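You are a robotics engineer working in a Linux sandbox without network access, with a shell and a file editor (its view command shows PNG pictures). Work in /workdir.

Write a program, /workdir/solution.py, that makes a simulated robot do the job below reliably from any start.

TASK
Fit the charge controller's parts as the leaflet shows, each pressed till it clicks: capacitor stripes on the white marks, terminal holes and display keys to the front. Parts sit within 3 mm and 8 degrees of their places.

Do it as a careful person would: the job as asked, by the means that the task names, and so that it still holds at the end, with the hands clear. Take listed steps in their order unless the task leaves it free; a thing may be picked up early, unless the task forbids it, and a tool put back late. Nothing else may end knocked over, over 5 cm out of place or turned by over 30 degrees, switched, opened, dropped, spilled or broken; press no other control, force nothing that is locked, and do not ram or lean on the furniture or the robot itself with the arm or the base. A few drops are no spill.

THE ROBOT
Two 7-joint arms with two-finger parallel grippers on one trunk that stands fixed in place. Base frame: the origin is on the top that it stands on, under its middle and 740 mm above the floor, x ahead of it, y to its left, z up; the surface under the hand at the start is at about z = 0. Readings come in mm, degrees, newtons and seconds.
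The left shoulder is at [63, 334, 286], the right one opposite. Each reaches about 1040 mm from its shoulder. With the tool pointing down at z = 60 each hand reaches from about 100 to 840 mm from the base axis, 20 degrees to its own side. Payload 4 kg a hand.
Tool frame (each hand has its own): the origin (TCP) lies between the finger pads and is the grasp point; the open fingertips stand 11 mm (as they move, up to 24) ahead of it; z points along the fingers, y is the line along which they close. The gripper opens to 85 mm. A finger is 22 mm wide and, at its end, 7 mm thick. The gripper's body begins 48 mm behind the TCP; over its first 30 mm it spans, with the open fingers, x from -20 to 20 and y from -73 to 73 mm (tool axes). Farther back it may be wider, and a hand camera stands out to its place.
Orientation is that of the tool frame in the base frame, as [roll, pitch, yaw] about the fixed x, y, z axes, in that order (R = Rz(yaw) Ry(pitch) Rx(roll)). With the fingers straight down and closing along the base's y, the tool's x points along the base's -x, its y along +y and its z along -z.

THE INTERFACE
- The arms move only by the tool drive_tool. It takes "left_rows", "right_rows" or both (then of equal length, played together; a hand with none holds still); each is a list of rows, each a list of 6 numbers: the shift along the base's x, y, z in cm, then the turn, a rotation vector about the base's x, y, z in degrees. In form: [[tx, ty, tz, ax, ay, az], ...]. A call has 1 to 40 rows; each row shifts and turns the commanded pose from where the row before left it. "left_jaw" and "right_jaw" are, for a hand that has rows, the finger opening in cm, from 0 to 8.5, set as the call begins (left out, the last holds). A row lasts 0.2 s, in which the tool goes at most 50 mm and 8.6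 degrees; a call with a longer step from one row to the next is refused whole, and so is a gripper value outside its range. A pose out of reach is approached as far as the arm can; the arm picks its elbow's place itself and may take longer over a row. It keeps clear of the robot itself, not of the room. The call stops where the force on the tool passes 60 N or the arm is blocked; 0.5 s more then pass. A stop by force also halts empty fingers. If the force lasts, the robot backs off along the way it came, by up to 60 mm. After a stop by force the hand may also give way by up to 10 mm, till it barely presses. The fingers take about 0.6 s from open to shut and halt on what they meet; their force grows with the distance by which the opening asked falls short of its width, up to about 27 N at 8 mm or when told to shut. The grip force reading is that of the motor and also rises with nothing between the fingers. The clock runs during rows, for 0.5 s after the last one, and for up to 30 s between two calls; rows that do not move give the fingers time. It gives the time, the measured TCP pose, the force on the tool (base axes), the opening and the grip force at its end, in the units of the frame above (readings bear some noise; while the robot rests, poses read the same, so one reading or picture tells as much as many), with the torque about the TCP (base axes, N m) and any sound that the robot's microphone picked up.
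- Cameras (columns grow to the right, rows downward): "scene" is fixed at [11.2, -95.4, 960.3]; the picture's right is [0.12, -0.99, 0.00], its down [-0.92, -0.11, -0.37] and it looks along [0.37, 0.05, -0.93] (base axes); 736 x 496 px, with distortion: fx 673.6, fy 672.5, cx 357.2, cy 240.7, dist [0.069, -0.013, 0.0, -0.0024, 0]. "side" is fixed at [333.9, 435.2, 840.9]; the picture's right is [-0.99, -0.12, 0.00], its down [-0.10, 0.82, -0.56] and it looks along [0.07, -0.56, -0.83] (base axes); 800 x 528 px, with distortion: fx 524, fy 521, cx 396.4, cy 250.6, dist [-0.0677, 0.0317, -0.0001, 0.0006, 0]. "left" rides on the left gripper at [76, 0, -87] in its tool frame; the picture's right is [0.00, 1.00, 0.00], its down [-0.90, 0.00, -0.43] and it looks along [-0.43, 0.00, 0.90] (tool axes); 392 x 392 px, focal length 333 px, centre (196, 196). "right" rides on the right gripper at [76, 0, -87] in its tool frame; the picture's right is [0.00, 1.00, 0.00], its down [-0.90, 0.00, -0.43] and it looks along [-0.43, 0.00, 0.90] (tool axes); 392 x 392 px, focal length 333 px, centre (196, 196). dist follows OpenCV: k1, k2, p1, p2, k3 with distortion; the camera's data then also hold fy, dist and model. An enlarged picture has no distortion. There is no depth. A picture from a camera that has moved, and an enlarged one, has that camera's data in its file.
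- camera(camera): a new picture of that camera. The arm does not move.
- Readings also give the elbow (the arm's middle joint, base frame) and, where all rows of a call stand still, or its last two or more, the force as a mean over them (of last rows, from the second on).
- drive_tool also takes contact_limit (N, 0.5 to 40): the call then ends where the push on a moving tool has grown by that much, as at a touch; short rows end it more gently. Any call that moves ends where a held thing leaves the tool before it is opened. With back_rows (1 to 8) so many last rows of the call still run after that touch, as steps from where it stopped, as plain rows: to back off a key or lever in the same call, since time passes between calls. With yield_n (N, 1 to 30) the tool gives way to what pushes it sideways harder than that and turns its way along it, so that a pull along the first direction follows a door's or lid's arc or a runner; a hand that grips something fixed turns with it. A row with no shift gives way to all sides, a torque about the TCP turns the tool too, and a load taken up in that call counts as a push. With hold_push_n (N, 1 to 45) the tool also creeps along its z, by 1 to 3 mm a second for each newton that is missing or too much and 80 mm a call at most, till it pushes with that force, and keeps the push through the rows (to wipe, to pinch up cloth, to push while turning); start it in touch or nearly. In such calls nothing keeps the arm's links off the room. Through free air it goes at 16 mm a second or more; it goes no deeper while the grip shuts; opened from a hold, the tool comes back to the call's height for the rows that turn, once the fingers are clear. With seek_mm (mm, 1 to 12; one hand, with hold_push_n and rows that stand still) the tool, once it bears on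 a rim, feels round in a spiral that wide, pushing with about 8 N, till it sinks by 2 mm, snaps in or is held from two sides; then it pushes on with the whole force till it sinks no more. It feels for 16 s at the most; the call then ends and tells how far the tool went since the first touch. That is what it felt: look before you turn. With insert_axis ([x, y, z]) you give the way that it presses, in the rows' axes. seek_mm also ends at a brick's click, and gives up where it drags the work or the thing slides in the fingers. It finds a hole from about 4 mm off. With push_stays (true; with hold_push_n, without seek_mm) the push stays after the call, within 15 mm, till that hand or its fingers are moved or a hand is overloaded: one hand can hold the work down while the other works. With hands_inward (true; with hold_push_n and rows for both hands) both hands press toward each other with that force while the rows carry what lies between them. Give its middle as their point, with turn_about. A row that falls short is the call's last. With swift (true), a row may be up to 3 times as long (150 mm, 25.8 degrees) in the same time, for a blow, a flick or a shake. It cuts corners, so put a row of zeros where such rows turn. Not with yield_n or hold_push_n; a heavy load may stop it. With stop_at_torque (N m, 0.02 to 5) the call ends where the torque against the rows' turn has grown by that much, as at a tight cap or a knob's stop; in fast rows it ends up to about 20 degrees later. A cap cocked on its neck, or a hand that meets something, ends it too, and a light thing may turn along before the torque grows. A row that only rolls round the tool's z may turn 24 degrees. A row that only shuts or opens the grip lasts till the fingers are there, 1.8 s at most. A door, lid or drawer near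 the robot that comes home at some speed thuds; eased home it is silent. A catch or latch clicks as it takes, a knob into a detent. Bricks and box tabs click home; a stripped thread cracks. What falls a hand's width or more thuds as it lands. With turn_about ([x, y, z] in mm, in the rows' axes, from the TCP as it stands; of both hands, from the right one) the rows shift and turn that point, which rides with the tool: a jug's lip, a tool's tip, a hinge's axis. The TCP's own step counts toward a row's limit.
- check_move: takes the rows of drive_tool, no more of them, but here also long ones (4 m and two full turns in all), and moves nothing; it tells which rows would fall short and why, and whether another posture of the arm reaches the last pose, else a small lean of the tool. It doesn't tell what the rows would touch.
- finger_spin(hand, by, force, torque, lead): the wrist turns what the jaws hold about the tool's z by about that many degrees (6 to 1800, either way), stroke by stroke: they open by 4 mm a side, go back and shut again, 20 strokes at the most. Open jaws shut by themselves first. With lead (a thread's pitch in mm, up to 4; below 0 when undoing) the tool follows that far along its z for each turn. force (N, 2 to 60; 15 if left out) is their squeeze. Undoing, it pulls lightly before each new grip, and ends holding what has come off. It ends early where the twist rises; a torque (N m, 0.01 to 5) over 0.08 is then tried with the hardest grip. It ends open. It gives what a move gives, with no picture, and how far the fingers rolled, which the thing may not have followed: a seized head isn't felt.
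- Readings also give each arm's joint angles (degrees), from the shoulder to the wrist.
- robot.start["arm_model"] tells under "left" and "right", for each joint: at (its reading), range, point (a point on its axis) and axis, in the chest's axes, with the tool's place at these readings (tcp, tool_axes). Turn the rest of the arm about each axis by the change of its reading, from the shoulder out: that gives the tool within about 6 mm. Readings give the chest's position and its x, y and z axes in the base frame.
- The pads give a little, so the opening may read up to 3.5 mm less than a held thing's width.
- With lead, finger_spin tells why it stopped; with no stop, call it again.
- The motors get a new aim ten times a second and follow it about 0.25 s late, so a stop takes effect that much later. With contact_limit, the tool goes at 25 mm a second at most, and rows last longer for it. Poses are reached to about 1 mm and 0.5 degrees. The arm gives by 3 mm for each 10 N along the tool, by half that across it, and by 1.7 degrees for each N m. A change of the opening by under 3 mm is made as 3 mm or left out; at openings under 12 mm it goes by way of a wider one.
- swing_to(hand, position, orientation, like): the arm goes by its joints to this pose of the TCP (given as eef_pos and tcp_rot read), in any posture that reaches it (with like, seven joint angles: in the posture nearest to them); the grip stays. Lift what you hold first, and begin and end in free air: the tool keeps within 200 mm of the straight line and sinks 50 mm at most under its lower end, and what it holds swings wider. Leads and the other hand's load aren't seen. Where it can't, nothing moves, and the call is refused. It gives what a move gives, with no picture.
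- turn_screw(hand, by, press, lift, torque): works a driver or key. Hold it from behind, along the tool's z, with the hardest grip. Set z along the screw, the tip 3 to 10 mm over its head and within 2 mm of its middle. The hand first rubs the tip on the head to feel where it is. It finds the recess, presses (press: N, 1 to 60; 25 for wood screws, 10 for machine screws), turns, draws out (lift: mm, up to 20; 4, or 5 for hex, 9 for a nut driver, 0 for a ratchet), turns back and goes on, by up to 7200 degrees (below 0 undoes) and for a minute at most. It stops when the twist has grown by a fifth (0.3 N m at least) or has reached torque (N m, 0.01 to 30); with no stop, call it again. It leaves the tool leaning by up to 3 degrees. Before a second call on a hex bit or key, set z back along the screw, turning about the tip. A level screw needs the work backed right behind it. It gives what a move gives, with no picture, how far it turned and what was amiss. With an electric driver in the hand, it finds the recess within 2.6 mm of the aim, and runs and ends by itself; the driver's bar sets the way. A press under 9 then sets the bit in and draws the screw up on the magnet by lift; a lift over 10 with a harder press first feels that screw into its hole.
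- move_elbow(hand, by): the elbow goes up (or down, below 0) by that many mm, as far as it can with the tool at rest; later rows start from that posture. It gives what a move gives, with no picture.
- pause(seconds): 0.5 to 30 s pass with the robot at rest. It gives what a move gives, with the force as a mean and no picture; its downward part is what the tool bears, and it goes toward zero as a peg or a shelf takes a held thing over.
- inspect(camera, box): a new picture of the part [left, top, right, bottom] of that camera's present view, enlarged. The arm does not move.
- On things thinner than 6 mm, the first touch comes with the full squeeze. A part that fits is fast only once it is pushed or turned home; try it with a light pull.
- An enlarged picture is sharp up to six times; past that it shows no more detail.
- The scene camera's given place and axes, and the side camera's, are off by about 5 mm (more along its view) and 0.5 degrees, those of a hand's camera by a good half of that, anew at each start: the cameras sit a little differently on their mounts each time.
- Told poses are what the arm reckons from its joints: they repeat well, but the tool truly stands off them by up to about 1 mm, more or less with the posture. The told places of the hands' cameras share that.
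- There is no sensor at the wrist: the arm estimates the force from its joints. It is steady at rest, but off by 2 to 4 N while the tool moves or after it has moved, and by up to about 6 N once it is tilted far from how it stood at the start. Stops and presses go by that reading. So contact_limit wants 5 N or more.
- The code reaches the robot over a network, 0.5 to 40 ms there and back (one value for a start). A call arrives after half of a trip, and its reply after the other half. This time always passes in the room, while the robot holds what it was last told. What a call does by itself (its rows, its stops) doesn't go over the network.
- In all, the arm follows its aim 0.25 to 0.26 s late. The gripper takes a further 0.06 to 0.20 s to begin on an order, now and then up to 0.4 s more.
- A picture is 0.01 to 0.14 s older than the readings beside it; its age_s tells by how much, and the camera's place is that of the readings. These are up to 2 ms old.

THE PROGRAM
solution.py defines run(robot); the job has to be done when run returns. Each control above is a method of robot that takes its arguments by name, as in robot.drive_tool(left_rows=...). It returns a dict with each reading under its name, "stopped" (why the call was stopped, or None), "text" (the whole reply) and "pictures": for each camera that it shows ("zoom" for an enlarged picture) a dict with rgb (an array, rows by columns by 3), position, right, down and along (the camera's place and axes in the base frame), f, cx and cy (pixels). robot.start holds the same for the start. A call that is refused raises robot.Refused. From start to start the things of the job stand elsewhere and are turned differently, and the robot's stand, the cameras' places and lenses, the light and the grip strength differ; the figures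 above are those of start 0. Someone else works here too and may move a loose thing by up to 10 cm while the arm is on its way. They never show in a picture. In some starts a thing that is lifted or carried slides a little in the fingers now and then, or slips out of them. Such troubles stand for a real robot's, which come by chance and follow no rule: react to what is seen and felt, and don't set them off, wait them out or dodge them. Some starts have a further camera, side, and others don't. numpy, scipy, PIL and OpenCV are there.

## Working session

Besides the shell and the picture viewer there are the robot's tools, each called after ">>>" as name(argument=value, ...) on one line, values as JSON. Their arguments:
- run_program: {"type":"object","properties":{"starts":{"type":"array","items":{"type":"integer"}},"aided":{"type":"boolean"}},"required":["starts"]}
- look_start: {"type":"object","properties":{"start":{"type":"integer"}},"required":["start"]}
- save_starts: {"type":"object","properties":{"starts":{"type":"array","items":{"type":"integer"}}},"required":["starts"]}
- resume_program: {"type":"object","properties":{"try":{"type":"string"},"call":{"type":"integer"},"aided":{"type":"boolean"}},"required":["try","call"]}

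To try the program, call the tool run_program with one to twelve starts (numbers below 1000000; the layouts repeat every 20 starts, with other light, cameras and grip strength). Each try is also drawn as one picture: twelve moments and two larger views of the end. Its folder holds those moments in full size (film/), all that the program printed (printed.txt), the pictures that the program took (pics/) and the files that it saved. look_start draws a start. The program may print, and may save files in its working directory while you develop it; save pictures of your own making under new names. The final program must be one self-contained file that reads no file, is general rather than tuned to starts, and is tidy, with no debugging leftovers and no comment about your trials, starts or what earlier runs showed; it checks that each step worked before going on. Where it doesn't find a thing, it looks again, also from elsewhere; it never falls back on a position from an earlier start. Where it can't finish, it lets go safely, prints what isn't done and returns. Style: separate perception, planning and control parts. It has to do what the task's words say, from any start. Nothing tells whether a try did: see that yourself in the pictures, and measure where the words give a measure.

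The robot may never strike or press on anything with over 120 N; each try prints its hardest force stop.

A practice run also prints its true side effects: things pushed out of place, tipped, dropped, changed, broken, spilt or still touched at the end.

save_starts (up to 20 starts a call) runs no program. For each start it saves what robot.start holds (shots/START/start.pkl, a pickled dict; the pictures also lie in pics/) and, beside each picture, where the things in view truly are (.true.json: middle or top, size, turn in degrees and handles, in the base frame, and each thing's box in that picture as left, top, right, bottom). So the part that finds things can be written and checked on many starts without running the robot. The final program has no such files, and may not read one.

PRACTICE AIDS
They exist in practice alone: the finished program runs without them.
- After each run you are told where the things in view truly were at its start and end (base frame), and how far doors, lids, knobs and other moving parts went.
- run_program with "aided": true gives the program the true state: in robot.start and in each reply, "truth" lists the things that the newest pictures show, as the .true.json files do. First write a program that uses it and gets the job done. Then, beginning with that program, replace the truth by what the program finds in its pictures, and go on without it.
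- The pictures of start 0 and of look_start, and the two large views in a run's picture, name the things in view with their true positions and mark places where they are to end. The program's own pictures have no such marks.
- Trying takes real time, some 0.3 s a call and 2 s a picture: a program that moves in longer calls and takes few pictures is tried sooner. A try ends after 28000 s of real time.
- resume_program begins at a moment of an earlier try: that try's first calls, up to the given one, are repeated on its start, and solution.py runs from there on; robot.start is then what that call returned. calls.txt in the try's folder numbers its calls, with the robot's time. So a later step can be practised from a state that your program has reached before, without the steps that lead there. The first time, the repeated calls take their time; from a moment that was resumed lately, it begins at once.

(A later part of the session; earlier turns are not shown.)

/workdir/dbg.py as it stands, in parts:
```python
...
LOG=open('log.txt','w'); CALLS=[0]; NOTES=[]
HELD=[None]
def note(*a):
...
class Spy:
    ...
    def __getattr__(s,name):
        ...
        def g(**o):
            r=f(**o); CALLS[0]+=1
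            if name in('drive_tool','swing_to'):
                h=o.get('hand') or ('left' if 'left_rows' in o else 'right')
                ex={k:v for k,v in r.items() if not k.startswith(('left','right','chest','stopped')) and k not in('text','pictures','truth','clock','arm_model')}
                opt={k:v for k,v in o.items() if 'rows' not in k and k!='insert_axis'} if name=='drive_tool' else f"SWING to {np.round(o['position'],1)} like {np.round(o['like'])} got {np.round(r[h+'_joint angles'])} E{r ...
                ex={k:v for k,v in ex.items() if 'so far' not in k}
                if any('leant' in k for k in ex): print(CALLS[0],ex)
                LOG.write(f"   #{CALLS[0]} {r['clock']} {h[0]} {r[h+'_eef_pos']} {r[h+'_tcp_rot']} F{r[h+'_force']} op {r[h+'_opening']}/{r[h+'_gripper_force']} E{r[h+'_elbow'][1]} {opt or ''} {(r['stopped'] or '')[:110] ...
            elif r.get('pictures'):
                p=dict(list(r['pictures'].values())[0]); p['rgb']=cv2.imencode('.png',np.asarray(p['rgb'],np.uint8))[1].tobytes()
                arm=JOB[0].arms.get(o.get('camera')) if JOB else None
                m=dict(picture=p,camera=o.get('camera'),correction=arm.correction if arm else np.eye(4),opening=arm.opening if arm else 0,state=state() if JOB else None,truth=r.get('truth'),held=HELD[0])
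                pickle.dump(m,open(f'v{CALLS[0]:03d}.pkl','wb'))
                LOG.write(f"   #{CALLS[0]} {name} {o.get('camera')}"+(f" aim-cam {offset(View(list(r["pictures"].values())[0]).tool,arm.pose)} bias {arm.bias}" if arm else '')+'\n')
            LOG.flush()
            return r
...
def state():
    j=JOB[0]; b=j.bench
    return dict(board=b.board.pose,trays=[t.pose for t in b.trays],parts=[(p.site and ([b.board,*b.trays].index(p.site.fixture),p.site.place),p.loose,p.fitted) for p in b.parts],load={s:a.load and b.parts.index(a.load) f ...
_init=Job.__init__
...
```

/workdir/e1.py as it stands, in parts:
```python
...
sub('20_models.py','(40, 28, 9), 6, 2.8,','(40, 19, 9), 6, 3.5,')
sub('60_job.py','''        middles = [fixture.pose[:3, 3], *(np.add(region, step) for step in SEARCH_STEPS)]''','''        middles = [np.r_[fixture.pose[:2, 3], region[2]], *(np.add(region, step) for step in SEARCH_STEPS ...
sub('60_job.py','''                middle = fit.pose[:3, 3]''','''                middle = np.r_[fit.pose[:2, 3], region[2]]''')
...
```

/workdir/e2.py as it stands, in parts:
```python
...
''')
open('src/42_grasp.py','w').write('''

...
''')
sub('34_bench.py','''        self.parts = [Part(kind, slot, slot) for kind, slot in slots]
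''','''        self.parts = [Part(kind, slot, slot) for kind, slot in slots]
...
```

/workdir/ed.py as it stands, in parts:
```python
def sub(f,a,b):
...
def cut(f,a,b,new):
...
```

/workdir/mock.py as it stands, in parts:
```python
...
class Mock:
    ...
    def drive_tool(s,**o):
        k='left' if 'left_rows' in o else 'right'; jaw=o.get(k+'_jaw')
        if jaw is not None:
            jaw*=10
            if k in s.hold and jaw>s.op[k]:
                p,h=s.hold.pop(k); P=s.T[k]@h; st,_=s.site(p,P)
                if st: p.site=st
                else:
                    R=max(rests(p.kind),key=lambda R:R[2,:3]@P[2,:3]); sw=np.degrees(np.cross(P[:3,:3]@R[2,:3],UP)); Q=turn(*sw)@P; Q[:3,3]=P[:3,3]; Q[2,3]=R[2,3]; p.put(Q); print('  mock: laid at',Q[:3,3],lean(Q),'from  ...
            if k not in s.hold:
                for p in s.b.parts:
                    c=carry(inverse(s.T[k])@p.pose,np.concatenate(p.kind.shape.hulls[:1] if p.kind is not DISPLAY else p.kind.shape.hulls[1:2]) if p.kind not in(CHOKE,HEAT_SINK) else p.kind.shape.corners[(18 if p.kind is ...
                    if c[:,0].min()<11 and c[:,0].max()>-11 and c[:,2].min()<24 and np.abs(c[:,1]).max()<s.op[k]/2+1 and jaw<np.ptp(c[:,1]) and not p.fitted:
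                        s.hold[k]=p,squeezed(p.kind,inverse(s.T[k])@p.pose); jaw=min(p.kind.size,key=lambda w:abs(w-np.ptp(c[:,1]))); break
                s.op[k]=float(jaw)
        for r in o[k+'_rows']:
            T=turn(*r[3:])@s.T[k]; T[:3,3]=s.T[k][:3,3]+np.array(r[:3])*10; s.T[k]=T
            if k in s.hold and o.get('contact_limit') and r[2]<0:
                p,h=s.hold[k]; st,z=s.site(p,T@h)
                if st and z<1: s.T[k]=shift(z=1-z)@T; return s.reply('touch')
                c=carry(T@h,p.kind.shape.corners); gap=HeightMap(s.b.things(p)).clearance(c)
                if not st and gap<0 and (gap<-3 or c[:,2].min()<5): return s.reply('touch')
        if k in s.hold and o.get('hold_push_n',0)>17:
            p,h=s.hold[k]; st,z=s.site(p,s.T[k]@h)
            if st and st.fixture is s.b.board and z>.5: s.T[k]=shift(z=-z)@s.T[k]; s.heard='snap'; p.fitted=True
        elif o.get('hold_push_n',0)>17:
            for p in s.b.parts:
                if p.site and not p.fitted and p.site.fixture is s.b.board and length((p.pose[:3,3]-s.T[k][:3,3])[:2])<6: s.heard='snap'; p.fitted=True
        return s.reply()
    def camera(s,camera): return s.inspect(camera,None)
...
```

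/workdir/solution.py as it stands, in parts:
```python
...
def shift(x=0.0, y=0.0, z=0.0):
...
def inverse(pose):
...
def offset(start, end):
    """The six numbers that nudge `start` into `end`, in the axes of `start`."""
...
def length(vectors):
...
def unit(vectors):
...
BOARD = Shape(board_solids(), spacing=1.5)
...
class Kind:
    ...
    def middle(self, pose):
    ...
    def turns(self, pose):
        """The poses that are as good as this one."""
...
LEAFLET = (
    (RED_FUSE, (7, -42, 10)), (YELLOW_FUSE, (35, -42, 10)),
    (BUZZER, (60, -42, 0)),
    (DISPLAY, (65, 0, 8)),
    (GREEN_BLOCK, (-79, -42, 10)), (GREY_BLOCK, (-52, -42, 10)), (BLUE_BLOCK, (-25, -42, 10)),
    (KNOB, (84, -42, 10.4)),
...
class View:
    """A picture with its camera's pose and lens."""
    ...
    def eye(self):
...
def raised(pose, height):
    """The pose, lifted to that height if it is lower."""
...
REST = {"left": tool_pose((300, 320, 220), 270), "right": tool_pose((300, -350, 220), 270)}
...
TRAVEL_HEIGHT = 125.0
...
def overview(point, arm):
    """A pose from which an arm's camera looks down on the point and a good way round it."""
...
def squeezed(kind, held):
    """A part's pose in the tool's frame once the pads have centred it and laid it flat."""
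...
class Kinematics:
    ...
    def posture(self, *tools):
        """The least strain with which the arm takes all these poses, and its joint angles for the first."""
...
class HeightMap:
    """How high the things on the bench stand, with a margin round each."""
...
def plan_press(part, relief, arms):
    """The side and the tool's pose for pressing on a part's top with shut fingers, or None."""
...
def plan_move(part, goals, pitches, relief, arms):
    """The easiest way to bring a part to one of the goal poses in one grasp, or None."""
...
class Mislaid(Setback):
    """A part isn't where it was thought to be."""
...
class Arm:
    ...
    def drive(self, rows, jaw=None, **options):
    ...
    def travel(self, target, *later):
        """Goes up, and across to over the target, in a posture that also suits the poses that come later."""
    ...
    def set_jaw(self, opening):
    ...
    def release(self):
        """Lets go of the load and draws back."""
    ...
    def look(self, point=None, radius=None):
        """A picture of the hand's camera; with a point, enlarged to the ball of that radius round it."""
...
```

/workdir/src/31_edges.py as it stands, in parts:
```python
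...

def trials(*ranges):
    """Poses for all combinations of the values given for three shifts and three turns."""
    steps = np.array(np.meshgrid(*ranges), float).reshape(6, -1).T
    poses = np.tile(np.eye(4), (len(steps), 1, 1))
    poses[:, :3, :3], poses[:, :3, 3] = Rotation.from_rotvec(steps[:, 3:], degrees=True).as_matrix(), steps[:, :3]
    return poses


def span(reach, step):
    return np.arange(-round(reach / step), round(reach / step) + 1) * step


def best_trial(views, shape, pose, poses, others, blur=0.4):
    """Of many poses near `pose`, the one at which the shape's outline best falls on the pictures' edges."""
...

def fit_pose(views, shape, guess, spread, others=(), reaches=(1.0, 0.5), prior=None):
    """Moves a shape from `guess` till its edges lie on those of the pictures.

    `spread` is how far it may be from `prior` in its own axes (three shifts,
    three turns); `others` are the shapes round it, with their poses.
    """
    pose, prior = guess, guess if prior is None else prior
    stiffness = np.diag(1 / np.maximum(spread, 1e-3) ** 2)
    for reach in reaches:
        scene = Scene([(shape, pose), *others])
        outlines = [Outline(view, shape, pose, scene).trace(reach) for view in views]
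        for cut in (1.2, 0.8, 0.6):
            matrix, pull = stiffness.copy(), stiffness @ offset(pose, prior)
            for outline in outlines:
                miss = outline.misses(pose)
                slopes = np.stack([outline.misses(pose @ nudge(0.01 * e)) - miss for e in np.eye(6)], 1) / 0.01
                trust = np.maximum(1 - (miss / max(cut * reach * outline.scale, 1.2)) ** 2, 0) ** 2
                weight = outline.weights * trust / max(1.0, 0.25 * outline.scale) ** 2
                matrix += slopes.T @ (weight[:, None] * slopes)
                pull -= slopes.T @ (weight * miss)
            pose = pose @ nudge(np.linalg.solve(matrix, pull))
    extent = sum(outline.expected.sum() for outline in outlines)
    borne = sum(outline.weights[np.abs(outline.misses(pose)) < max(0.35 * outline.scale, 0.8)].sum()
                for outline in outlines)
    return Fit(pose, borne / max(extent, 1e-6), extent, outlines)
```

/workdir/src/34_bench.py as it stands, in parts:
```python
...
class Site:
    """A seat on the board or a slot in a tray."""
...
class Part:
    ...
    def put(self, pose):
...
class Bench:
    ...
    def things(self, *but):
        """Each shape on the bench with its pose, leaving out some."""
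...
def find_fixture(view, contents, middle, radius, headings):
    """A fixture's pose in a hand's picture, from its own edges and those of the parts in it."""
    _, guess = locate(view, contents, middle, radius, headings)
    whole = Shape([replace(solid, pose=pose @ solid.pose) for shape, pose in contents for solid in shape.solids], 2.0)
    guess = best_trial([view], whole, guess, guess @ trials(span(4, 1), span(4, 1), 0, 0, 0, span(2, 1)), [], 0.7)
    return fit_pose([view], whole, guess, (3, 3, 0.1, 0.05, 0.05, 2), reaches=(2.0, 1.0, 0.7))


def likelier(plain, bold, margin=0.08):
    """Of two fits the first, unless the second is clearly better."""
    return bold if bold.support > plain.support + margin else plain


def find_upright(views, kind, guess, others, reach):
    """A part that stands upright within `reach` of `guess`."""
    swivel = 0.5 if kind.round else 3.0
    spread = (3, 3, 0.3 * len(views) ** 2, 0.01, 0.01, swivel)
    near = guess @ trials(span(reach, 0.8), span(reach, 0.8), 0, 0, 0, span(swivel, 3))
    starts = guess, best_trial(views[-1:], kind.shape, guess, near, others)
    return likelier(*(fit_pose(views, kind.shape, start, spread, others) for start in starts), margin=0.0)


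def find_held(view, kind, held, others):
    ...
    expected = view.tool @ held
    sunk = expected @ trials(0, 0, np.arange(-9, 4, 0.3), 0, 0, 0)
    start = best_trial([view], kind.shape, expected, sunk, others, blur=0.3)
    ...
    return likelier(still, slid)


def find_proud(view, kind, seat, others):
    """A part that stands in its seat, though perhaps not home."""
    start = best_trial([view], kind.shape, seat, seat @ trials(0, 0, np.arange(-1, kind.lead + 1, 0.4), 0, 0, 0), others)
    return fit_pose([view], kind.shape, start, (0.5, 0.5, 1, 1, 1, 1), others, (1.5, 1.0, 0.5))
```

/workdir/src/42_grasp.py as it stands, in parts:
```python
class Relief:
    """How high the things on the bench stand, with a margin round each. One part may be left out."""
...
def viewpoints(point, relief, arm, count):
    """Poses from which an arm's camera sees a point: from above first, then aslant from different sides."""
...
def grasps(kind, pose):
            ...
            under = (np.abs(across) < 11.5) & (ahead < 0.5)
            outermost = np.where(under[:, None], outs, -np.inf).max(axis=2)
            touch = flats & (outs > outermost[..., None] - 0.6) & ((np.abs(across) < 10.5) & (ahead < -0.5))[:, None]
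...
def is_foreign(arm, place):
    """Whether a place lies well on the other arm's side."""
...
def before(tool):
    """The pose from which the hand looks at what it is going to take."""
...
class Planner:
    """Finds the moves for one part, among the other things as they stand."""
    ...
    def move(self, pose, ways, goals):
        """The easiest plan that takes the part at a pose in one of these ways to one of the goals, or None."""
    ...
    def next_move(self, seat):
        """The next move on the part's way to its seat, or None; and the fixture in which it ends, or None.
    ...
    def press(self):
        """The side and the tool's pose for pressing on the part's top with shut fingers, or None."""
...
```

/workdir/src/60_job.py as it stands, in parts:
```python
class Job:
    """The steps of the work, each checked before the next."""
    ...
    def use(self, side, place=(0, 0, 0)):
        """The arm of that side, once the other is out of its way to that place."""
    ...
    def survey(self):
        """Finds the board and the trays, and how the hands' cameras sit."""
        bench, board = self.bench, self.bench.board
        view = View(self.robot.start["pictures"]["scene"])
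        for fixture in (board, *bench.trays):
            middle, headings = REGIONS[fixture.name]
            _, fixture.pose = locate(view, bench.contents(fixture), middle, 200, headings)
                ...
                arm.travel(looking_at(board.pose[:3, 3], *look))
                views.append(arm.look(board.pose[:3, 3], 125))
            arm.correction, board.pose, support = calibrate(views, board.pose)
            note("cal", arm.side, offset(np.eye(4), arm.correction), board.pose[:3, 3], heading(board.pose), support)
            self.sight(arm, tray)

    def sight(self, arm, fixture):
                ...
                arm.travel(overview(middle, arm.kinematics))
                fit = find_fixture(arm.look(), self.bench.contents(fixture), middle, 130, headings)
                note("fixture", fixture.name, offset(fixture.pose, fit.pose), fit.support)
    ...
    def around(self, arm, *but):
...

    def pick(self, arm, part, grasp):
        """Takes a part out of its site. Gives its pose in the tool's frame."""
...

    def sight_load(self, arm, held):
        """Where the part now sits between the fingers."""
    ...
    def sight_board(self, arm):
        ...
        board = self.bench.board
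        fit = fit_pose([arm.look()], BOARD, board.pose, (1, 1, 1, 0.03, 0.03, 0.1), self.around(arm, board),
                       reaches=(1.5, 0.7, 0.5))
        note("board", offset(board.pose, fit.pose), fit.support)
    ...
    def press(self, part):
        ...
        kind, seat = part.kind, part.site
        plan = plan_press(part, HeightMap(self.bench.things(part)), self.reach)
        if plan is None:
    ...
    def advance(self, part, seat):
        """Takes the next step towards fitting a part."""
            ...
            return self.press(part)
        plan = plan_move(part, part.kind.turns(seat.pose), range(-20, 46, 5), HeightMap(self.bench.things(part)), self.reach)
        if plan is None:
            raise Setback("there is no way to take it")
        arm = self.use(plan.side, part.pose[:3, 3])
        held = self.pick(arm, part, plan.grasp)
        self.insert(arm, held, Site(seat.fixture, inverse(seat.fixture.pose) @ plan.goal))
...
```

View /workdir/pics/a.png

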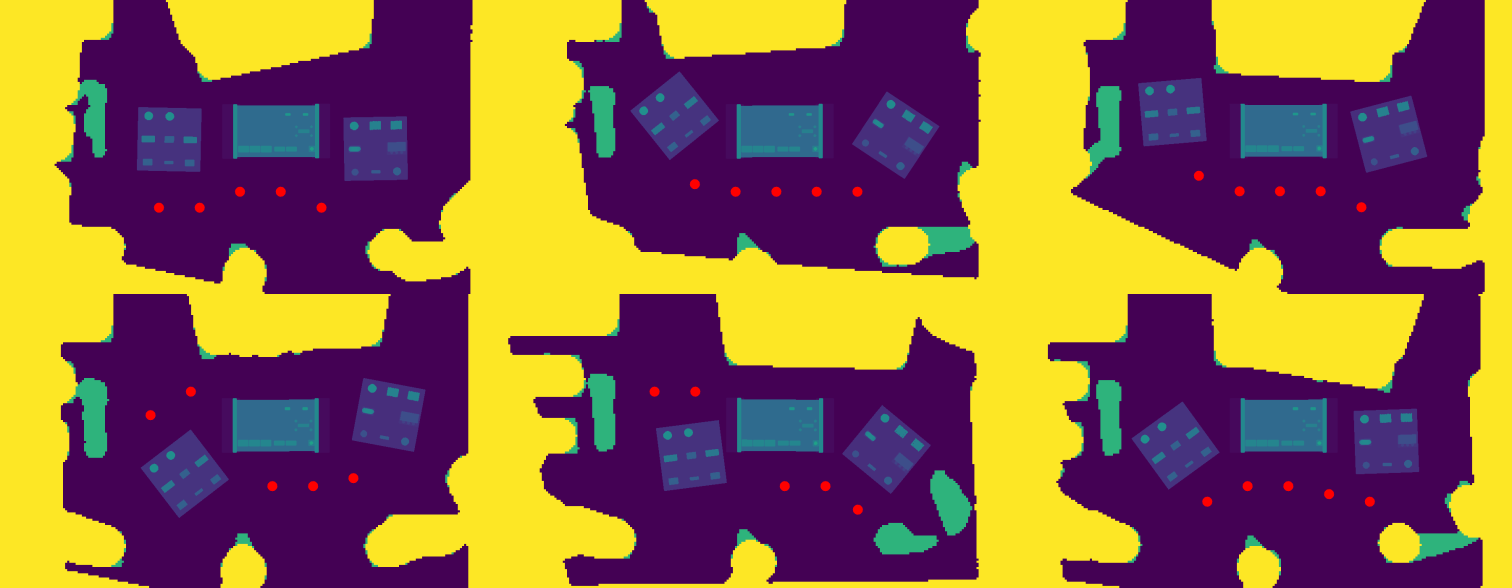

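```bash
cd /workdir && cat > e3.py <<'E'
from ed import *
cut('31_edges.py','def trials','def span','''def trials(pose, *ranges, axes=np.eye(4)):
    """A pose, varied by all combinations of the values given for three shifts and three turns in those axes."""
    steps = np.array(np.meshgrid(*ranges), float).reshape(6, -1).T.reshape(-1, 2, 3) @ axes[:3, :3].T
    poses = np.tile(pose, (len(steps), 1, 1))
    poses[:, :3, :3] = Rotation.from_rotvec(steps[:, 1], degrees=True).as_matrix() @ pose[:3, :3]
    poses[:, :3, 3] += steps[:, 0]
    return poses


''')
sub('31_edges.py','reaches=(1.0, 0.5), prior=None):','reaches=(1.0, 0.5), axes=np.eye(4)):')
sub('31_edges.py','''    `spread` is how far it may be from `prior` in its own axes (three shifts,
    three turns); `others` are the shapes round it, with their poses.
    """
    pose, prior = guess, guess if prior is None else prior
    stiffness = np.diag(1 / np.maximum(spread, 1e-3) ** 2)
''','''    `spread` is how far it may go (three shifts and three turns in those
    axes); `others` are the shapes round it, with their poses.
    """
    pose, into_axes = guess, np.kron(np.eye(2), axes[:3, :3].T @ guess[:3, :3])
    stiffness = into_axes.T @ np.diag(1 / np.maximum(spread, 1e-3) ** 2) @ into_axes
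''')
sub('31_edges.py','offset(pose, prior)','offset(pose, guess)')
sub('34_bench.py','guess @ trials(span(4, 1), span(4, 1), 0, 0, 0, span(2, 1))','trials(guess, span(4, 1), span(4, 1), 0, 0, 0, span(2, 1))')
sub('34_bench.py','''def find_upright(views, kind, guess, others, reach):
    """A part that stands upright within `reach` of `guess`."""
    swivel = 0.5 if kind.round else 3.0''','''def find_near(views, kind, guess, others, reach):
    """A part that lies as `guess` has it, though it may have been shifted by `reach` and turned a little."""
    swivel = 0.5 if kind.round and abs(guess[2, 2]) > 0.98 else 3.0''')
sub('34_bench.py','guess @ trials(span(reach, 0.8)','trials(guess, span(reach, 0.8)')
sub('34_bench.py','expected @ trials(0, 0,','trials(expected, 0, 0,')
sub('34_bench.py','seat @ trials(0, 0,','trials(seat, 0, 0,')
sub('42_grasp.py','''            outermost = np.where(under[:, None], outs, -np.inf).max(axis=2)''','''            outermost = np.where(under[:, None], outs, -99.0).max(axis=2)''')
cut('60_job.py','    def pick(','    def sight_load','''    def pick(self, arm, part, plan):
        """Takes a part up. Gives its pose in the tool's frame."""
        kind, grasp, expected = part.kind, plan.grasp, part.pose
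        tool = expected @ grasp.tool
        arm.travel(before(tool), tool)
        arm.move(before(tool), jaw=plan.opening)
        views = [arm.look(kind.middle(expected), 35)]
        fit = find_near(views, kind, expected, self.around(arm, part), 6)
        note("above", offset(expected, fit.pose), fit.support)
        if fit.support < 0.55 or length(offset(expected, fit.pose)[:3]) > 5:
            raise Mislaid("it is not in its place")
        tool = fit.pose @ grasp.tool
        if not (arm.move(shift(z=35) @ tool, contact_limit=15) and arm.move(tool, step=5, contact_limit=8)):
            raise Mislaid("the fingers met something")
        views.append(arm.look(kind.middle(fit.pose), 28))
        near = find_near(views[1:], kind, fit.pose, self.around(arm, part), 1.6)
        pose = find_near(views, kind, fit.pose, self.around(arm, part), 0).pose
        note("at", offset(fit.pose, pose), near.support)
        if near.support < 0.5:
            raise Mislaid("it is not between the fingers")
        arm.set_jaw(0)
        if abs(arm.opening - grasp.width) > 3:
            arm.set_jaw(plan.opening)
            raise Mislaid("the fingers did not get hold of it")
        part.put(None)
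        arm.load = part
        arm.move(shift(z=kind.lead + 4) @ arm.aim, step=4, rest=0)
        return squeezed(kind, inverse(views[-1].tool) @ pose)

''')
sub('60_job.py','''        fit = fit_pose([arm.look()], BOARD, board.pose, (1, 1, 1, 0.03, 0.03, 0.1), self.around(arm, board),
                       reaches=(1.5, 0.7, 0.5))''','''        views, others = [arm.look()], self.around(arm, board)
        start = best_trial(views, BOARD, board.pose, trials(board.pose, span(3, 0.6), span(3, 0.6), 0, 0, 0, 0), others)
        fit = fit_pose(views, BOARD, start, (1, 1, 1, 0.03, 0.03, 0.1), others, (1.5, 0.7, 0.5))''')
sub('60_job.py','''plan_press(part, HeightMap(self.bench.things(part)), self.reach)''','Planner(self.bench, part, self.reach).press()')
sub('60_job.py','''        plan = plan_move(part, part.kind.turns(seat.pose), range(-20, 46, 5), HeightMap(self.bench.things(part)), self.reach)
''','''        plan, _ = Planner(self.bench, part, self.reach).next_move(seat)
''')
sub('60_job.py','self.pick(arm, part, plan.grasp)','self.pick(arm, part, plan)')
sub('60_job.py','''        view = View(self.robot.start["pictures"]["scene"])
''','''        view = View(self.robot.start["pictures"]["scene"])
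        bench.ground.note(view)
''')
sub('60_job.py','''                views.append(arm.look(board.pose[:3, 3], 125))
''','''                views.append(arm.look(board.pose[:3, 3], 125))
                bench.ground.note(views[-1])
''')
sub('60_job.py','''                fit = find_fixture(arm.look(), self.bench''','''                view = arm.look()
                self.bench.ground.note(view)
                fit = find_fixture(view, self.bench''')
sub('dbg.py','''load={s:''','''bare=np.packbits(b.ground.bare),load={s:''')
sub('dev.py','''    return b
''','''    if 'bare' in s: b.ground.bare=np.unpackbits(s['bare']).reshape(b.ground.bare.shape)>0
    return b
''')
E
python3 e3.py; sed -i 's/HeightMap(s.b.things(p))/Relief(s.b,p)/' mock.py
cat > exp4.py <<'E'


def exp_truth(job,name,at):
    t=LAST[0] or []
    if isinstance(t,dict): t=sum([v for v in t.values() if isinstance(v,list)],[])
    known=[p.kind.middle(p.pose) for p in job.bench.parts if p.pose is not None and p.kind.name==name]+[s for n,s in STRAYS if n==name]
    c=[e for e in t if e['name']==name and all(length(np.array(e['centre'])-k)>9 for k in known)]
    return min(c,key=lambda e:length((np.array(e['centre'])-at)[:2])) if c else None
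STRAYS=[]; DATA=[]
def exp_drop(job,part,seat,rng):
    plan,_=Planner(job.bench,part,job.reach).next_move(seat)
    arm=job.use(plan.side,part.pose[:3,3]); held=job.pick(arm,part,plan)
    a=raised(arm.aim,TRAVEL_HEIGHT); arm.move(a); b=raised(plan.goal@inverse(held),TRAVEL_HEIGHT)
    u=rng.uniform(.03,1.0); t=a.copy(); t[:3,3]+=u*(b[:3,3]-a[:3,3])
    if job.reach[arm.side].posture(t)[0]>30: t=b
    arm.travel(t); arm.load=None
    arm.drive([[*unit(b[:3,3]-a[:3,3])*rng.uniform(0,1.2),0,0,0]]*3+[np.zeros(6)]*3,arm.opening+10); arm.aim=arm.pose
    arm.set_jaw(85); at=t[:3,3]*(1,1,0)+(0,0,15); d=dict(part=job.bench.parts.index(part),at=at,over=[],close=[])
    arm.travel(overview(at,arm.kinematics)); job.bench.ground.note(arm.look()); d['over'].append(CALLS[0]); e=exp_truth(job,part.kind.name,at)
    if e is None:
        arm.travel(REST[arm.side]); job.robot.camera(camera='scene'); d['scene']=CALLS[0]; e=exp_truth(job,part.kind.name,at)
    d['truth']=e; note('DROP',u,e); DATA.append(d)
    if e:
        c=np.array(e['centre'],float); STRAYS.append((part.kind.name,c)); c=c+rng.uniform(-4,4,3)
        side=arm.side if not is_foreign(arm.kinematics,c) else 'left' if c[1]>-60 else 'right'
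        arm=job.use(side,c); arm.travel(raised(arm.aim,125)) if arm.aim[2,3]<120 else 0; arm.set_jaw(85)
        for tool in viewpoints(c,Relief(job.bench),arm.kinematics,4):
            arm.travel(tool); arm.look(c,42); d['close'].append(CALLS[0])
    pickle.dump(DATA,open('data.pkl','wb'))
def run(robot):
    job=Job(Spy(robot)); job.survey(); rng=np.random.default_rng(int(abs(robot.start['pictures']['scene']['position'][0])*1000)); waiting=list(job.bench.parts)
    for kind,place in LEAFLET:
        part=next(p for p in waiting if p.kind is kind); waiting.remove(part); note('=====',kind.name); seat=Site(job.bench.board,shift(*place))
        try:
            if rng.random()<.62: exp_drop(job,part,seat,rng)
            else:
                job.advance(part,seat)
                if not part.fitted: job.advance(part,seat)
        except Setback as t:
            note('TROUBLE',t)
            for arm in job.arms.values():
                if arm.load: arm.release()
    for arm in job.arms.values(): arm.travel(REST[arm.side])
    job.robot.camera(camera='scene'); print(len(DATA),'drops')
E
python3 - <<'E'
from ed import *
sub('dbg.py','r=f(**o); CALLS[0]+=1',"r=f(**o); CALLS[0]+=1; LAST[0]=r.get('truth')")
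sub('dbg.py','HELD=[None]','HELD=[None]; LAST=[None]')
E
timeout 500 python3 mock.py 5 && python3 sm.py runs/mock; cat src/*.py dbg.py exp4.py > solution.py
```

```text
clicked 16 rim 0 calls 358
[]
## runs/mock
 28 red   ab1.00 at1.00 T(0.0,0.0,0.8) 15:0.8 19:-0.2!
 47 yello ab1.00 at1.00 T(-0.0,0.0,0.6) 15:0.6 19:-0.4!
 68 buzze ab1.00 at1.00 T(-0.0,0.0,0.8) 15:0.8 19:-0.2!
 89 displ ab1.00 at1.00 T(-0.1,-0.1,1.0) 15:1.0 19:-0.0!
109 green ab1.00 at1.00 T(0.0,-0.0,0.7) 15:0.7 19:-0.3!
130 grey  ab1.00 at1.00 T(0.0,-0.0,0.7) 15:0.7 19:-0.3!
150 blue  ab1.00 at1.00 T(-0.0,0.0,0.8) 15:0.8 19:-0.1!
170 menu  ab0.62 at0.66 T(-0.0,-0.0,0.8) 15:0.8 19:-0.2!
191 relay ab1.00 at1.00 T(-0.0,-0.0,0.7) 15:0.7 19:-0.3!
212 relay ab1.00 at1.00 T(-0.1,0.0,0.7) 15:0.7 19:-0.3!
232 ring  ab0.99 at0.99 T(0.0,-0.0,0.5) 15:0.5 19:-0.5!
253 heat  ab1.00 at1.00 T(-0.0,-0.0,0.9) 15:0.9 19:-0.1!
273 heat  ab1.00 at1.00 T(-0.0,-0.0,1.0) 15:1.0 19:-0.0!
293 capac ab0.99 at1.00 T(-0.0,-0.0,0.7) 15:0.7 19:-0.3!
314 capac ab1.00 at1.00 T(-0.0,-0.0,0.8) 15:0.8 19:-0.2!
334 capac ab1.00 at0.98 T(0.0,-0.1,0.8) 15:0.8 19:-0.2!
```

>>> run_program(starts=[40,41,42,43,44,46,47,48,49,51], aided=true)

```text
start 40: the program ran to its end; ended at 825 s after 416 calls; force stops 0; side effects: none; picture: runs/016_start40/film.png
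truly, at the start (base frame, mm): red fuse middle [362.0, -282.0, 15.0], turned -90.0 degrees; yellow fuse middle [326.0, 175.0, 15.0], turned -81.0 degrees; buzzer middle [362.0, -232.0, 15.0], turned -90.0 degrees; display module middle [418.0, -331.0, 14.0], turned -90.0 degrees; green terminal block middle [333.0, 126.0, 15.0], turned 99.0 degrees; grey terminal block middle [380.0, 184.0, 15.0], turned -81.0 degrees; blue terminal block middle [318.0, 225.0, 15.0], turned -81.0 degrees; menu knob middle [363.0, -332.0, 20.0], turned -90.0 degrees; relay middle [372.0, 233.0, 21.0], turned -81.0 degrees; relay middle [387.0, 134.0, 21.0], turned 99.0 degrees; ring choke middle [417.0, -231.0, 24.0], turned -90.0 degrees; heat sink middle [472.0, -281.0, 25.0], turned -90.0 degrees; heat sink middle [473.0, -331.0, 25.0], turned -90.0 degrees; capacitor middle [427.0, 241.0, 25.0], turned -81.0 degrees; capacitor middle [434.0, 192.0, 25.0], turned 99.0 degrees; capacitor middle [472.0, -231.0, 25.0], turned -90.0 degrees
truly, at the end (base frame, mm): red fuse middle [363.0, -254.0, 22.0], turned -171.0 degrees; yellow fuse middle [295.0, -94.0, 43.0], turned -90.0 degrees; buzzer middle [295.0, -118.0, 33.0], turned -90.0 degrees; display module middle [337.0, -123.0, 40.0], turned -90.0 degrees; green terminal block middle [289.0, 168.0, 11.0], turned -169.0 degrees; grey terminal block middle [295.0, -6.0, 43.0], turned -90.0 degrees; blue terminal block middle [311.0, 160.0, 23.0], turned -82.0 degrees; menu knob middle [295.0, -142.0, 48.0], turned 90.0 degrees; relay middle [337.0, 13.0, 39.0], turned -90.0 degrees; relay middle [337.0, -29.0, 39.0], turned -90.0 degrees; ring choke middle [410.0, -451.0, 13.0], turned -100.0 degrees; heat sink middle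 [390.0, -111.0, 43.0], turned -90.0 degrees; heat sink middle [414.0, -182.0, 12.0], turned 91.0 degrees; capacitor middle [394.0, 147.0, 21.0], turned -80.0 degrees; capacitor middle [428.0, 130.0, 21.0], turned 99.0 degrees; capacitor middle [411.0, -116.0, 17.0], turned -90.0 degrees
9 drops

start 41: the program ran to its end; ended at 793 s after 362 calls; force stops 0; side effects: none; picture: runs/016_start41/film.png
truly, at the start (base frame, mm): red fuse middle [247.0, -294.0, 15.0], turned -116.0 degrees; yellow fuse middle [180.0, 197.0, 15.0], turned -88.0 degrees; buzzer middle [269.0, -250.0, 15.0], turned -116.0 degrees; display module middle [274.0, -364.0, 14.0], turned -116.0 degrees; green terminal block middle [182.0, 147.0, 15.0], turned 92.0 degrees; grey terminal block middle [235.0, 198.0, 15.0], turned -88.0 degrees; blue terminal block middle [179.0, 247.0, 15.0], turned -88.0 degrees; menu knob middle [225.0, -339.0, 20.0], turned -116.0 degrees; relay middle [234.0, 248.0, 21.0], turned -88.0 degrees; relay middle [237.0, 148.0, 21.0], turned 92.0 degrees; ring choke middle [318.0, -274.0, 24.0], turned -116.0 degrees; heat sink middle [345.0, -343.0, 25.0], turned -116.0 degrees; heat sink middle [323.0, -388.0, 25.0], turned -116.0 degrees; capacitor middle [289.0, 250.0, 25.0], turned -88.0 degrees; capacitor middle [290.0, 200.0, 25.0], turned 92.0 degrees; capacitor middle [368.0, -299.0, 25.0], turned -116.0 degrees
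truly, at the end (base frame, mm): 
196 ['===== menu knob'] TROUBLE it is not between the fingers
7 drops

start 42: the program ran to its end; ended at 764 s after 368 calls; force stops 0; side effects: none; picture: runs/016_start42/film.png
truly, at the start (base frame, mm): red fuse middle [348.0, -311.0, 15.0], turned -73.0 degrees; yellow fuse middle [337.0, 192.0, 15.0], turned -109.0 degrees; buzzer middle [334.0, -263.0, 15.0], turned -73.0 degrees; display module middle [415.0, -343.0, 14.0], turned -73.0 degrees; green terminal block middle [321.0, 145.0, 15.0], turned 71.0 degrees; grey terminal block middle [389.0, 174.0, 15.0], turned -109.0 degrees; blue terminal block middle [353.0, 239.0, 15.0], turned -109.0 degrees; menu knob middle [363.0, -359.0, 20.0], turned -73.0 degrees; relay middle [405.0, 222.0, 21.0], turned -109.0 degrees; relay middle [373.0, 127.0, 21.0], turned 71.0 degrees; ring choke middle [386.0, -247.0, 24.0], turned -73.0 degrees; heat sink middle [453.0, -279.0, 25.0], turned -73.0 degrees; heat sink middle [468.0, -327.0, 25.0], turned -73.0 degrees; capacitor middle [457.0, 204.0, 25.0], turned -109.0 degrees; capacitor middle [441.0, 157.0, 25.0], turned 71.0 degrees; capacitor middle [439.0, -231.0, 25.0], turned -73.0 degrees
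truly, at the end (base frame, mm): red fuse middle [295.0, -65.0, 43.0], turned 90.0 degrees; yellow fuse middle [322.0, -25.0, 33.0], turned 136.0 degrees; buzzer middle [295.0, -118.0, 33.0], turned -90.0 degrees; display module middle [337.0, -123.0, 40.0], turned -90.0 degrees; green terminal block middle [290.0, 102.0, 7.0], turned 165.0 degrees; grey terminal block middle [385.0, 236.0, 22.0], turned -103.0 degrees; blue terminal block middle [295.0, -33.0, 43.0], turned -90.0 degrees; menu knob middle [346.0, -305.0, 20.0], turned -73.0 degrees; relay middle [406.0, 222.0, 21.0], turned -109.0 degrees; relay middle [314.0, 92.0, 7.0], turned 86.0 degrees; ring choke middle [337.0, -71.0, 42.0], turned -90.0 degrees; heat sink middle [510.0, -168.0, 9.0], turned -149.0 degrees; heat sink middle [380.0, -185.0, 15.0], turned 90.0 degrees; capacitor middle [377.0, 19.0, 43.0], turned -89.0 degrees; capacitor middle [429.0, 64.0, 9.0], turned 71.0 degrees; capacitor middle [377.0, -43.0, 43.0], turned -90.0 degrees
212 ['===== relay'] TROUBLE the fingers met something
8 drops

start 43: the program ran to its end; ended at 802 s after 397 calls; force stops 0; side effects: none; picture: runs/016_start43/film.png
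truly, at the start (base frame, mm): red fuse middle [373.0, -288.0, 15.0], turned -88.0 degrees; yellow fuse middle [289.0, 224.0, 15.0], turned -99.0 degrees; buzzer middle [371.0, -239.0, 15.0], turned -88.0 degrees; display module middle [430.0, -336.0, 14.0], turned -88.0 degrees; green terminal block middle [282.0, 174.0, 15.0], turned 81.0 degrees; grey terminal block middle [343.0, 216.0, 15.0], turned -99.0 degrees; blue terminal block middle [297.0, 273.0, 15.0], turned -99.0 degrees; menu knob middle [375.0, -338.0, 20.0], turned -88.0 degrees; relay middle [351.0, 265.0, 21.0], turned -99.0 degrees; relay middle [336.0, 166.0, 21.0], turned 81.0 degrees; ring choke middle [426.0, -237.0, 24.0], turned -88.0 degrees; heat sink middle [483.0, -284.0, 25.0], turned -88.0 degrees; heat sink middle [485.0, -334.0, 25.0], turned -88.0 degrees; capacitor middle [405.0, 257.0, 25.0], turned -99.0 degrees; capacitor middle [398.0, 207.0, 25.0], turned 81.0 degrees; capacitor middle [481.0, -234.0, 25.0], turned -88.0 degrees
truly, at the end (base frame, mm): red fuse middle [295.0, -65.0, 43.0], turned -90.0 degrees; yellow fuse middle [289.0, 196.0, 15.0], turned -98.0 degrees; buzzer middle [295.0, -118.0, 33.0], turned 90.0 degrees; display module middle [337.0, -123.0, 40.0], turned -90.0 degrees; green terminal block middle [293.0, 26.0, 51.0], turned 81.0 degrees; grey terminal block middle [295.0, -6.0, 43.0], turned -90.0 degrees; blue terminal block middle [295.0, 129.0, 11.0], turned -93.0 degrees; menu knob middle [295.0, -142.0, 48.0], turned 90.0 degrees; relay middle [339.0, 80.0, 19.0], turned 88.0 degrees; relay middle [340.0, 114.0, 13.0], turned -92.0 degrees; ring choke middle [407.0, -338.0, 25.0], turned -55.0 degrees; heat sink middle [435.0,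 -150.0, 13.0], turned 92.0 degrees; heat sink middle [377.0, -127.0, 43.0], turned -90.0 degrees; capacitor middle [456.0, 150.0, 9.0], turned -7.0 degrees; capacitor middle [367.0, 104.0, 9.0], turned 81.0 degrees; capacitor middle [377.0, -43.0, 43.0], turned -90.0 degrees
9 drops

start 44: the program ran to its end; ended at 786 s after 387 calls; force stops 0; side effects: none; picture: runs/016_start44/film.png
truly, at the start (base frame, mm): red fuse middle [278.0, -289.0, 15.0], turned -121.0 degrees; yellow fuse middle [336.0, 197.0, 15.0], turned -75.0 degrees; buzzer middle [303.0, -246.0, 15.0], turned -121.0 degrees; display module middle [299.0, -360.0, 14.0], turned -121.0 degrees; green terminal block middle [349.0, 149.0, 15.0], turned 105.0 degrees; grey terminal block middle [389.0, 211.0, 15.0], turned -75.0 degrees; blue terminal block middle [324.0, 245.0, 15.0], turned -75.0 degrees; menu knob middle [252.0, -332.0, 20.0], turned -121.0 degrees; relay middle [377.0, 259.0, 21.0], turned -75.0 degrees; relay middle [402.0, 162.0, 21.0], turned 105.0 degrees; ring choke middle [351.0, -274.0, 24.0], turned -121.0 degrees; heat sink middle [372.0, -345.0, 25.0], turned -121.0 degrees; heat sink middle [346.0, -388.0, 25.0], turned -121.0 degrees; capacitor middle [430.0, 273.0, 25.0], turned -75.0 degrees; capacitor middle [443.0, 225.0, 25.0], turned 105.0 degrees; capacitor middle [398.0, -302.0, 25.0], turned -121.0 degrees
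truly, at the end (base frame, mm): red fuse middle [295.0, -65.0, 43.0], turned -90.0 degrees; yellow fuse middle [295.0, -94.0, 43.0], turned -90.0 degrees; buzzer middle [67.0, -253.0, 7.0], turned 13.0 degrees; display module middle [377.0, -211.0, 8.0], turned -50.0 degrees; green terminal block middle [344.0, 138.0, 23.0], turned 104.0 degrees; grey terminal block middle [295.0, -7.0, 43.0], turned -90.0 degrees; blue terminal block middle [298.0, -8.0, 65.0], turned -80.0 degrees; menu knob middle [295.0, -142.0, 48.0], turned -90.0 degrees; relay middle [336.0, 186.0, 19.0], turned -66.0 degrees; relay middle [337.0, -30.0, 39.0], turned -90.0 degrees; ring choke middle [337.0, -72.0, 42.0], turned -90.0 degrees; heat sink middle [377.0, -86.0, 43.0], turned -90.0 degrees; heat sink middle [377.0, -128.0, 43.0], turned -90.0 degrees; capacitor middle [365.0, 108.0, 9.0], turned 8.0 degrees; capacitor middle [392.0, 144.0, 21.0], turned 105.0 degrees; capacitor middle [454.0, -113.0, 9.0], turned -1.0 degrees
8 drops

start 46: the program ran to its end; ended at 880 s after 398 calls; force stops 0; side effects: none; picture: runs/016_start46/film.png
truly, at the start (base frame, mm): red fuse middle [268.0, -286.0, 15.0], turned -86.0 degrees; yellow fuse middle [338.0, 191.0, 15.0], turned -99.0 degrees; buzzer middle [265.0, -236.0, 15.0], turned -86.0 degrees; display module middle [326.0, -333.0, 14.0], turned -86.0 degrees; green terminal block middle [330.0, 141.0, 15.0], turned 81.0 degrees; grey terminal block middle [393.0, 182.0, 15.0], turned -99.0 degrees; blue terminal block middle [346.0, 240.0, 15.0], turned -99.0 degrees; menu knob middle [271.0, -336.0, 20.0], turned -86.0 degrees; relay middle [400.0, 232.0, 21.0], turned -99.0 degrees;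 relay middle [385.0, 133.0, 21.0], turned 81.0 degrees; ring choke middle [320.0, -233.0, 24.0], turned -86.0 degrees; heat sink middle [378.0, -279.0, 25.0], turned -86.0 degrees; heat sink middle [381.0, -329.0, 25.0], turned -86.0 degrees; capacitor middle [455.0, 223.0, 25.0], turned -99.0 degrees; capacitor middle [447.0, 174.0, 25.0], turned 81.0 degrees; capacitor middle [374.0, -229.0, 25.0], turned -86.0 degrees
truly, at the end (base frame, mm): red fuse middle [288.0, -265.0, 15.0], turned -87.0 degrees; yellow fuse middle [287.0, 148.0, 3.0], turned -98.0 degrees; buzzer middle [289.0, -183.0, 7.0], turned 87.0 degrees; display module middle [333.0, -335.0, 19.0], turned -79.0 degrees; green terminal block middle [295.0, 21.0, 43.0], turned -90.0 degrees; grey terminal block middle [316.0, 81.0, 7.0], turned 101.0 degrees; blue terminal block middle [295.0, -33.0, 43.0], turned -90.0 degrees; menu knob middle [284.0, -223.0, 20.0], turned -86.0 degrees; relay middle [337.0, 13.0, 39.0], turned -90.0 degrees; relay middle [381.0, 1.0, 37.0], turned 127.0 degrees; ring choke middle [331.0, -280.0, 25.0], turned -92.0 degrees; heat sink middle [379.0, -253.0, 25.0], turned -91.0 degrees; heat sink middle [331.0, -186.0, 15.0], turned 7.0 degrees; capacitor middle [387.0, 80.0, 17.0], turned 83.0 degrees; capacitor middle [418.0, 129.0, 21.0], turned 81.0 degrees; capacitor middle [377.0, -43.0, 43.0], turned -90.0 degrees
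12 drops

start 47: the program ran to its end; ended at 760 s after 381 calls; force stops 0; side effects: none; picture: runs/016_start47/film.png
truly, at the start (base frame, mm): red fuse middle [281.0, -303.0, 15.0], turned -124.0 degrees; yellow fuse middle [332.0, 160.0, 15.0], turned -51.0 degrees; buzzer middle [309.0, -262.0, 15.0], turned -124.0 degrees; display module middle [299.0, -375.0, 14.0], turned -124.0 degrees; green terminal block middle [363.0, 120.0, 15.0], turned 129.0 degrees; grey terminal block middle [375.0, 194.0, 15.0], turned -51.0 degrees; blue terminal block middle [301.0, 199.0, 15.0], turned -51.0 degrees; menu knob middle [254.0, -345.0, 20.0], turned -124.0 degrees; relay middle [344.0, 233.0, 21.0], turned -51.0 degrees; relay middle [406.0, 155.0, 21.0], turned 129.0 degrees; ring choke middle [355.0, -292.0, 24.0], turned -124.0 degrees; heat sink middle [373.0, -364.0, 25.0], turned -124.0 degrees; heat sink middle [345.0, -406.0, 25.0], turned -124.0 degrees; capacitor middle [387.0, 267.0, 25.0], turned -51.0 degrees; capacitor middle [418.0, 228.0, 25.0], turned 129.0 degrees; capacitor middle [401.0, -323.0, 25.0], turned -124.0 degrees
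truly, at the end (base frame, mm): red fuse middle [261.0, -50.0, 3.0], turned 29.0 degrees; yellow fuse middle [295.0, -94.0, 43.0], turned -90.0 degrees; buzzer middle [268.0, -181.0, 10.0], turned -70.0 degrees; display module middle [362.0, -194.0, 7.0], turned -72.0 degrees; green terminal block middle [295.0, 21.0, 43.0], turned -90.0 degrees; grey terminal block middle [370.0, 180.0, 23.0], turned -38.0 degrees; blue terminal block middle [295.0, -34.0, 43.0], turned -90.0 degrees; menu knob middle [236.0, -251.0, 8.0], turned 163.0 degrees; relay middle [354.0, 44.0, 39.0], turned -85.0 degrees; relay middle [326.0, -41.0, 37.0], turned 128.0 degrees; ring choke middle [257.0, -219.0, 6.0], turned 132.0 degrees; heat sink middle [374.0, -314.0, 25.0], turned -132.0 degrees; heat sink middle [476.0, -336.0, 9.0], turned -102.0 degrees; capacitor middle [361.0, 10.0, 39.0], turned -74.0 degrees; capacitor middle [377.0, -13.0, 43.0], turned -90.0 degrees; capacitor middle [401.0, -323.0, 25.0], turned -124.0 degrees
377 ['===== capacitor'] TROUBLE the fingers met something
11 drops

start 48: the program ran to its end; ended at 806 s after 416 calls; force stops 0; side effects: none; picture: runs/016_start48/film.png
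truly, at the start (base frame, mm): red fuse middle [260.0, -310.0, 15.0], turned -104.0 degrees; yellow fuse middle [312.0, 169.0, 15.0], turned -84.0 degrees; buzzer middle [272.0, -262.0, 15.0], turned -104.0 degrees; display module middle [302.0, -372.0, 14.0], turned -104.0 degrees; green terminal block middle [317.0, 120.0, 15.0], turned 96.0 degrees; grey terminal block middle [367.0, 175.0, 15.0], turned -84.0 degrees; blue terminal block middle [308.0, 219.0, 15.0], turned -84.0 degrees; menu knob middle [248.0, -359.0, 20.0], turned -104.0 degrees; relay middle [362.0, 224.0, 21.0], turned -84.0 degrees; relay middle [372.0, 125.0, 21.0], turned 96.0 degrees; ring choke middle [325.0, -275.0, 24.0], turned -104.0 degrees; heat sink middle [367.0, -336.0, 25.0], turned -104.0 degrees; heat sink middle [355.0, -385.0, 25.0], turned -104.0 degrees; capacitor middle [417.0, 230.0, 25.0], turned -84.0 degrees; capacitor middle [422.0, 180.0, 25.0], turned 96.0 degrees; capacitor middle [379.0, -288.0, 25.0], turned -104.0 degrees
truly, at the end (base frame, mm): red fuse middle [295.0, -65.0, 43.0], turned -90.0 degrees; yellow fuse middle [355.0, -9.0, 33.0], turned 69.0 degrees; buzzer middle [311.0, -211.0, 7.0], turned 60.0 degrees; display module middle [337.0, -123.0, 40.0], turned -90.0 degrees; green terminal block middle [249.0, 185.0, 7.0], turned 107.0 degrees; grey terminal block middle [309.0, 3.0, 40.0], turned -163.0 degrees; blue terminal block middle [295.0, -33.0, 43.0], turned -90.0 degrees; menu knob middle [292.0, -201.0, 8.0], turned 176.0 degrees; relay middle [332.0, 14.0, 37.0], turned -96.0 degrees; relay middle [388.0, 119.0, 19.0], turned 106.0 degrees; ring choke middle [337.0, -71.0, 42.0], turned -90.0 degrees; heat sink middle [284.0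, -317.0, 25.0], turned -77.0 degrees; heat sink middle [370.0, -183.0, 16.0], turned 82.0 degrees; capacitor middle [377.0, 19.0, 43.0], turned -90.0 degrees; capacitor middle [430.0, 86.0, 9.0], turned 48.0 degrees; capacitor middle [357.0, -240.0, 13.0], turned 62.0 degrees
267 ['===== relay'] TROUBLE it does not go into its seat
320 ['===== heat sink'] TROUBLE it is not between the fingers
9 drops

start 49: the program ran to its end; ended at 874 s after 414 calls; force stops 0; side effects: none; picture: runs/016_start49/film.png
truly, at the start (base frame, mm): red fuse middle [276.0, -321.0, 15.0], turned -75.0 degrees; yellow fuse middle [328.0, 203.0, 15.0], turned -85.0 degrees; buzzer middle [263.0, -273.0, 15.0], turned -75.0 degrees; display module middle [341.0, -356.0, 14.0], turned -75.0 degrees; green terminal block middle [332.0, 153.0, 15.0], turned 95.0 degrees; grey terminal block middle [383.0, 208.0, 15.0], turned -85.0 degrees; blue terminal block middle [324.0, 253.0, 15.0], turned -85.0 degrees; menu knob middle [288.0, -370.0, 20.0], turned -75.0 degrees; relay middle [378.0, 258.0, 21.0], turned -85.0 degrees; relay middle [387.0, 158.0, 21.0], turned 95.0 degrees; ring choke middle [316.0, -259.0, 24.0], turned -75.0 degrees; heat sink middle [382.0, -294.0, 25.0], turned -75.0 degrees; heat sink middle [395.0, -342.0, 25.0], turned -75.0 degrees; capacitor middle [433.0, 262.0, 25.0], turned -85.0 degrees; capacitor middle [438.0, 212.0, 25.0], turned 95.0 degrees; capacitor middle [370.0, -245.0, 25.0], turned -75.0 degrees
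truly, at the end (base frame, mm): red fuse middle [319.0, -298.0, 15.0], turned -75.0 degrees; yellow fuse middle [295.0, -94.0, 43.0], turned -90.0 degrees; buzzer middle [282.0, -116.0, 37.0], turned 44.0 degrees; display module middle [355.0, -205.0, 10.0], turned 175.0 degrees; green terminal block middle [295.0, 21.0, 43.0], turned -90.0 degrees; grey terminal block middle [351.0, 130.0, 23.0], turned -85.0 degrees; blue terminal block middle [308.0, 93.0, 11.0], turned -79.0 degrees; menu knob middle [292.0, -215.0, 8.0], turned -85.0 degrees; relay middle [365.0, 87.0, 7.0], turned -84.0 degrees; relay middle [337.0, -29.0, 39.0], turned -90.0 degrees; ring choke middle [308.0, -114.0, 41.0], turned 156.0 degrees; heat sink middle [381.0, -278.0, 25.0], turned -75.0 degrees; heat sink middle [400.0, -314.0, 24.0], turned 123.0 degrees; capacitor middle [378.0, 114.0, 9.0], turned -99.0 degrees; capacitor middle [377.0, -12.0, 43.0], turned -90.0 degrees; capacitor middle [377.0, -43.0, 43.0], turned -90.0 degrees
11 drops

start 51: the program ran to its end; ended at 822 s after 388 calls; force stops 0; side effects: none; picture: runs/016_start51/film.png
truly, at the start (base frame, mm): red fuse middle [243.0, -298.0, 15.0], turned -86.0 degrees; yellow fuse middle [279.0, 194.0, 15.0], turned -105.0 degrees; buzzer middle [240.0, -248.0, 15.0], turned -86.0 degrees; display module middle [301.0, -344.0, 14.0], turned -86.0 degrees; green terminal block middle [266.0, 146.0, 15.0], turned 75.0 degrees; grey terminal block middle [332.0, 179.0, 15.0], turned -105.0 degrees; blue terminal block middle [293.0, 242.0, 15.0], turned -105.0 degrees; menu knob middle [246.0, -348.0, 20.0], turned -86.0 degrees; relay middle [346.0, 228.0, 21.0], turned -105.0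 degrees; relay middle [319.0, 131.0, 21.0], turned 75.0 degrees; ring choke middle [295.0, -245.0, 24.0], turned -86.0 degrees; heat sink middle [353.0, -291.0, 25.0], turned -86.0 degrees; heat sink middle [356.0, -341.0, 25.0], turned -86.0 degrees; capacitor middle [399.0, 213.0, 25.0], turned -105.0 degrees; capacitor middle [385.0, 165.0, 25.0], turned 75.0 degrees; capacitor middle [350.0, -241.0, 25.0], turned -86.0 degrees
truly, at the end (base frame, mm): red fuse middle [188.0, -29.0, 10.0], turned 176.0 degrees; yellow fuse middle [261.0, -42.0, 3.0], turned -142.0 degrees; buzzer middle [254.0, -212.0, 7.0], turned -51.0 degrees; display module middle [328.0, -193.0, 8.0], turned -91.0 degrees; green terminal block middle [294.0, 29.0, 51.0], turned 75.0 degrees; grey terminal block middle [295.0, -6.0, 43.0], turned -90.0 degrees; blue terminal block middle [321.0, -72.0, 37.0], turned 98.0 degrees; menu knob middle [251.0, -324.0, 20.0], turned -86.0 degrees; relay middle [331.0, 115.0, 23.0], turned -108.0 degrees; relay middle [317.0, 131.0, 22.0], turned 73.0 degrees; ring choke middle [308.0, -107.0, 41.0], turned -121.0 degrees; heat sink middle [377.0, -85.0, 43.0], turned 90.0 degrees; heat sink middle [377.0, -127.0, 43.0], turned -90.0 degrees; capacitor middle [451.0, 213.0, 9.0], turned 93.0 degrees; capacitor middle [446.0, 20.0, 9.0], turned 7.0 degrees; capacitor middle [475.0, -77.0, 9.0], turned -85.0 degrees
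245 ['===== relay'] TROUBLE the fingers met something
12 drops
```

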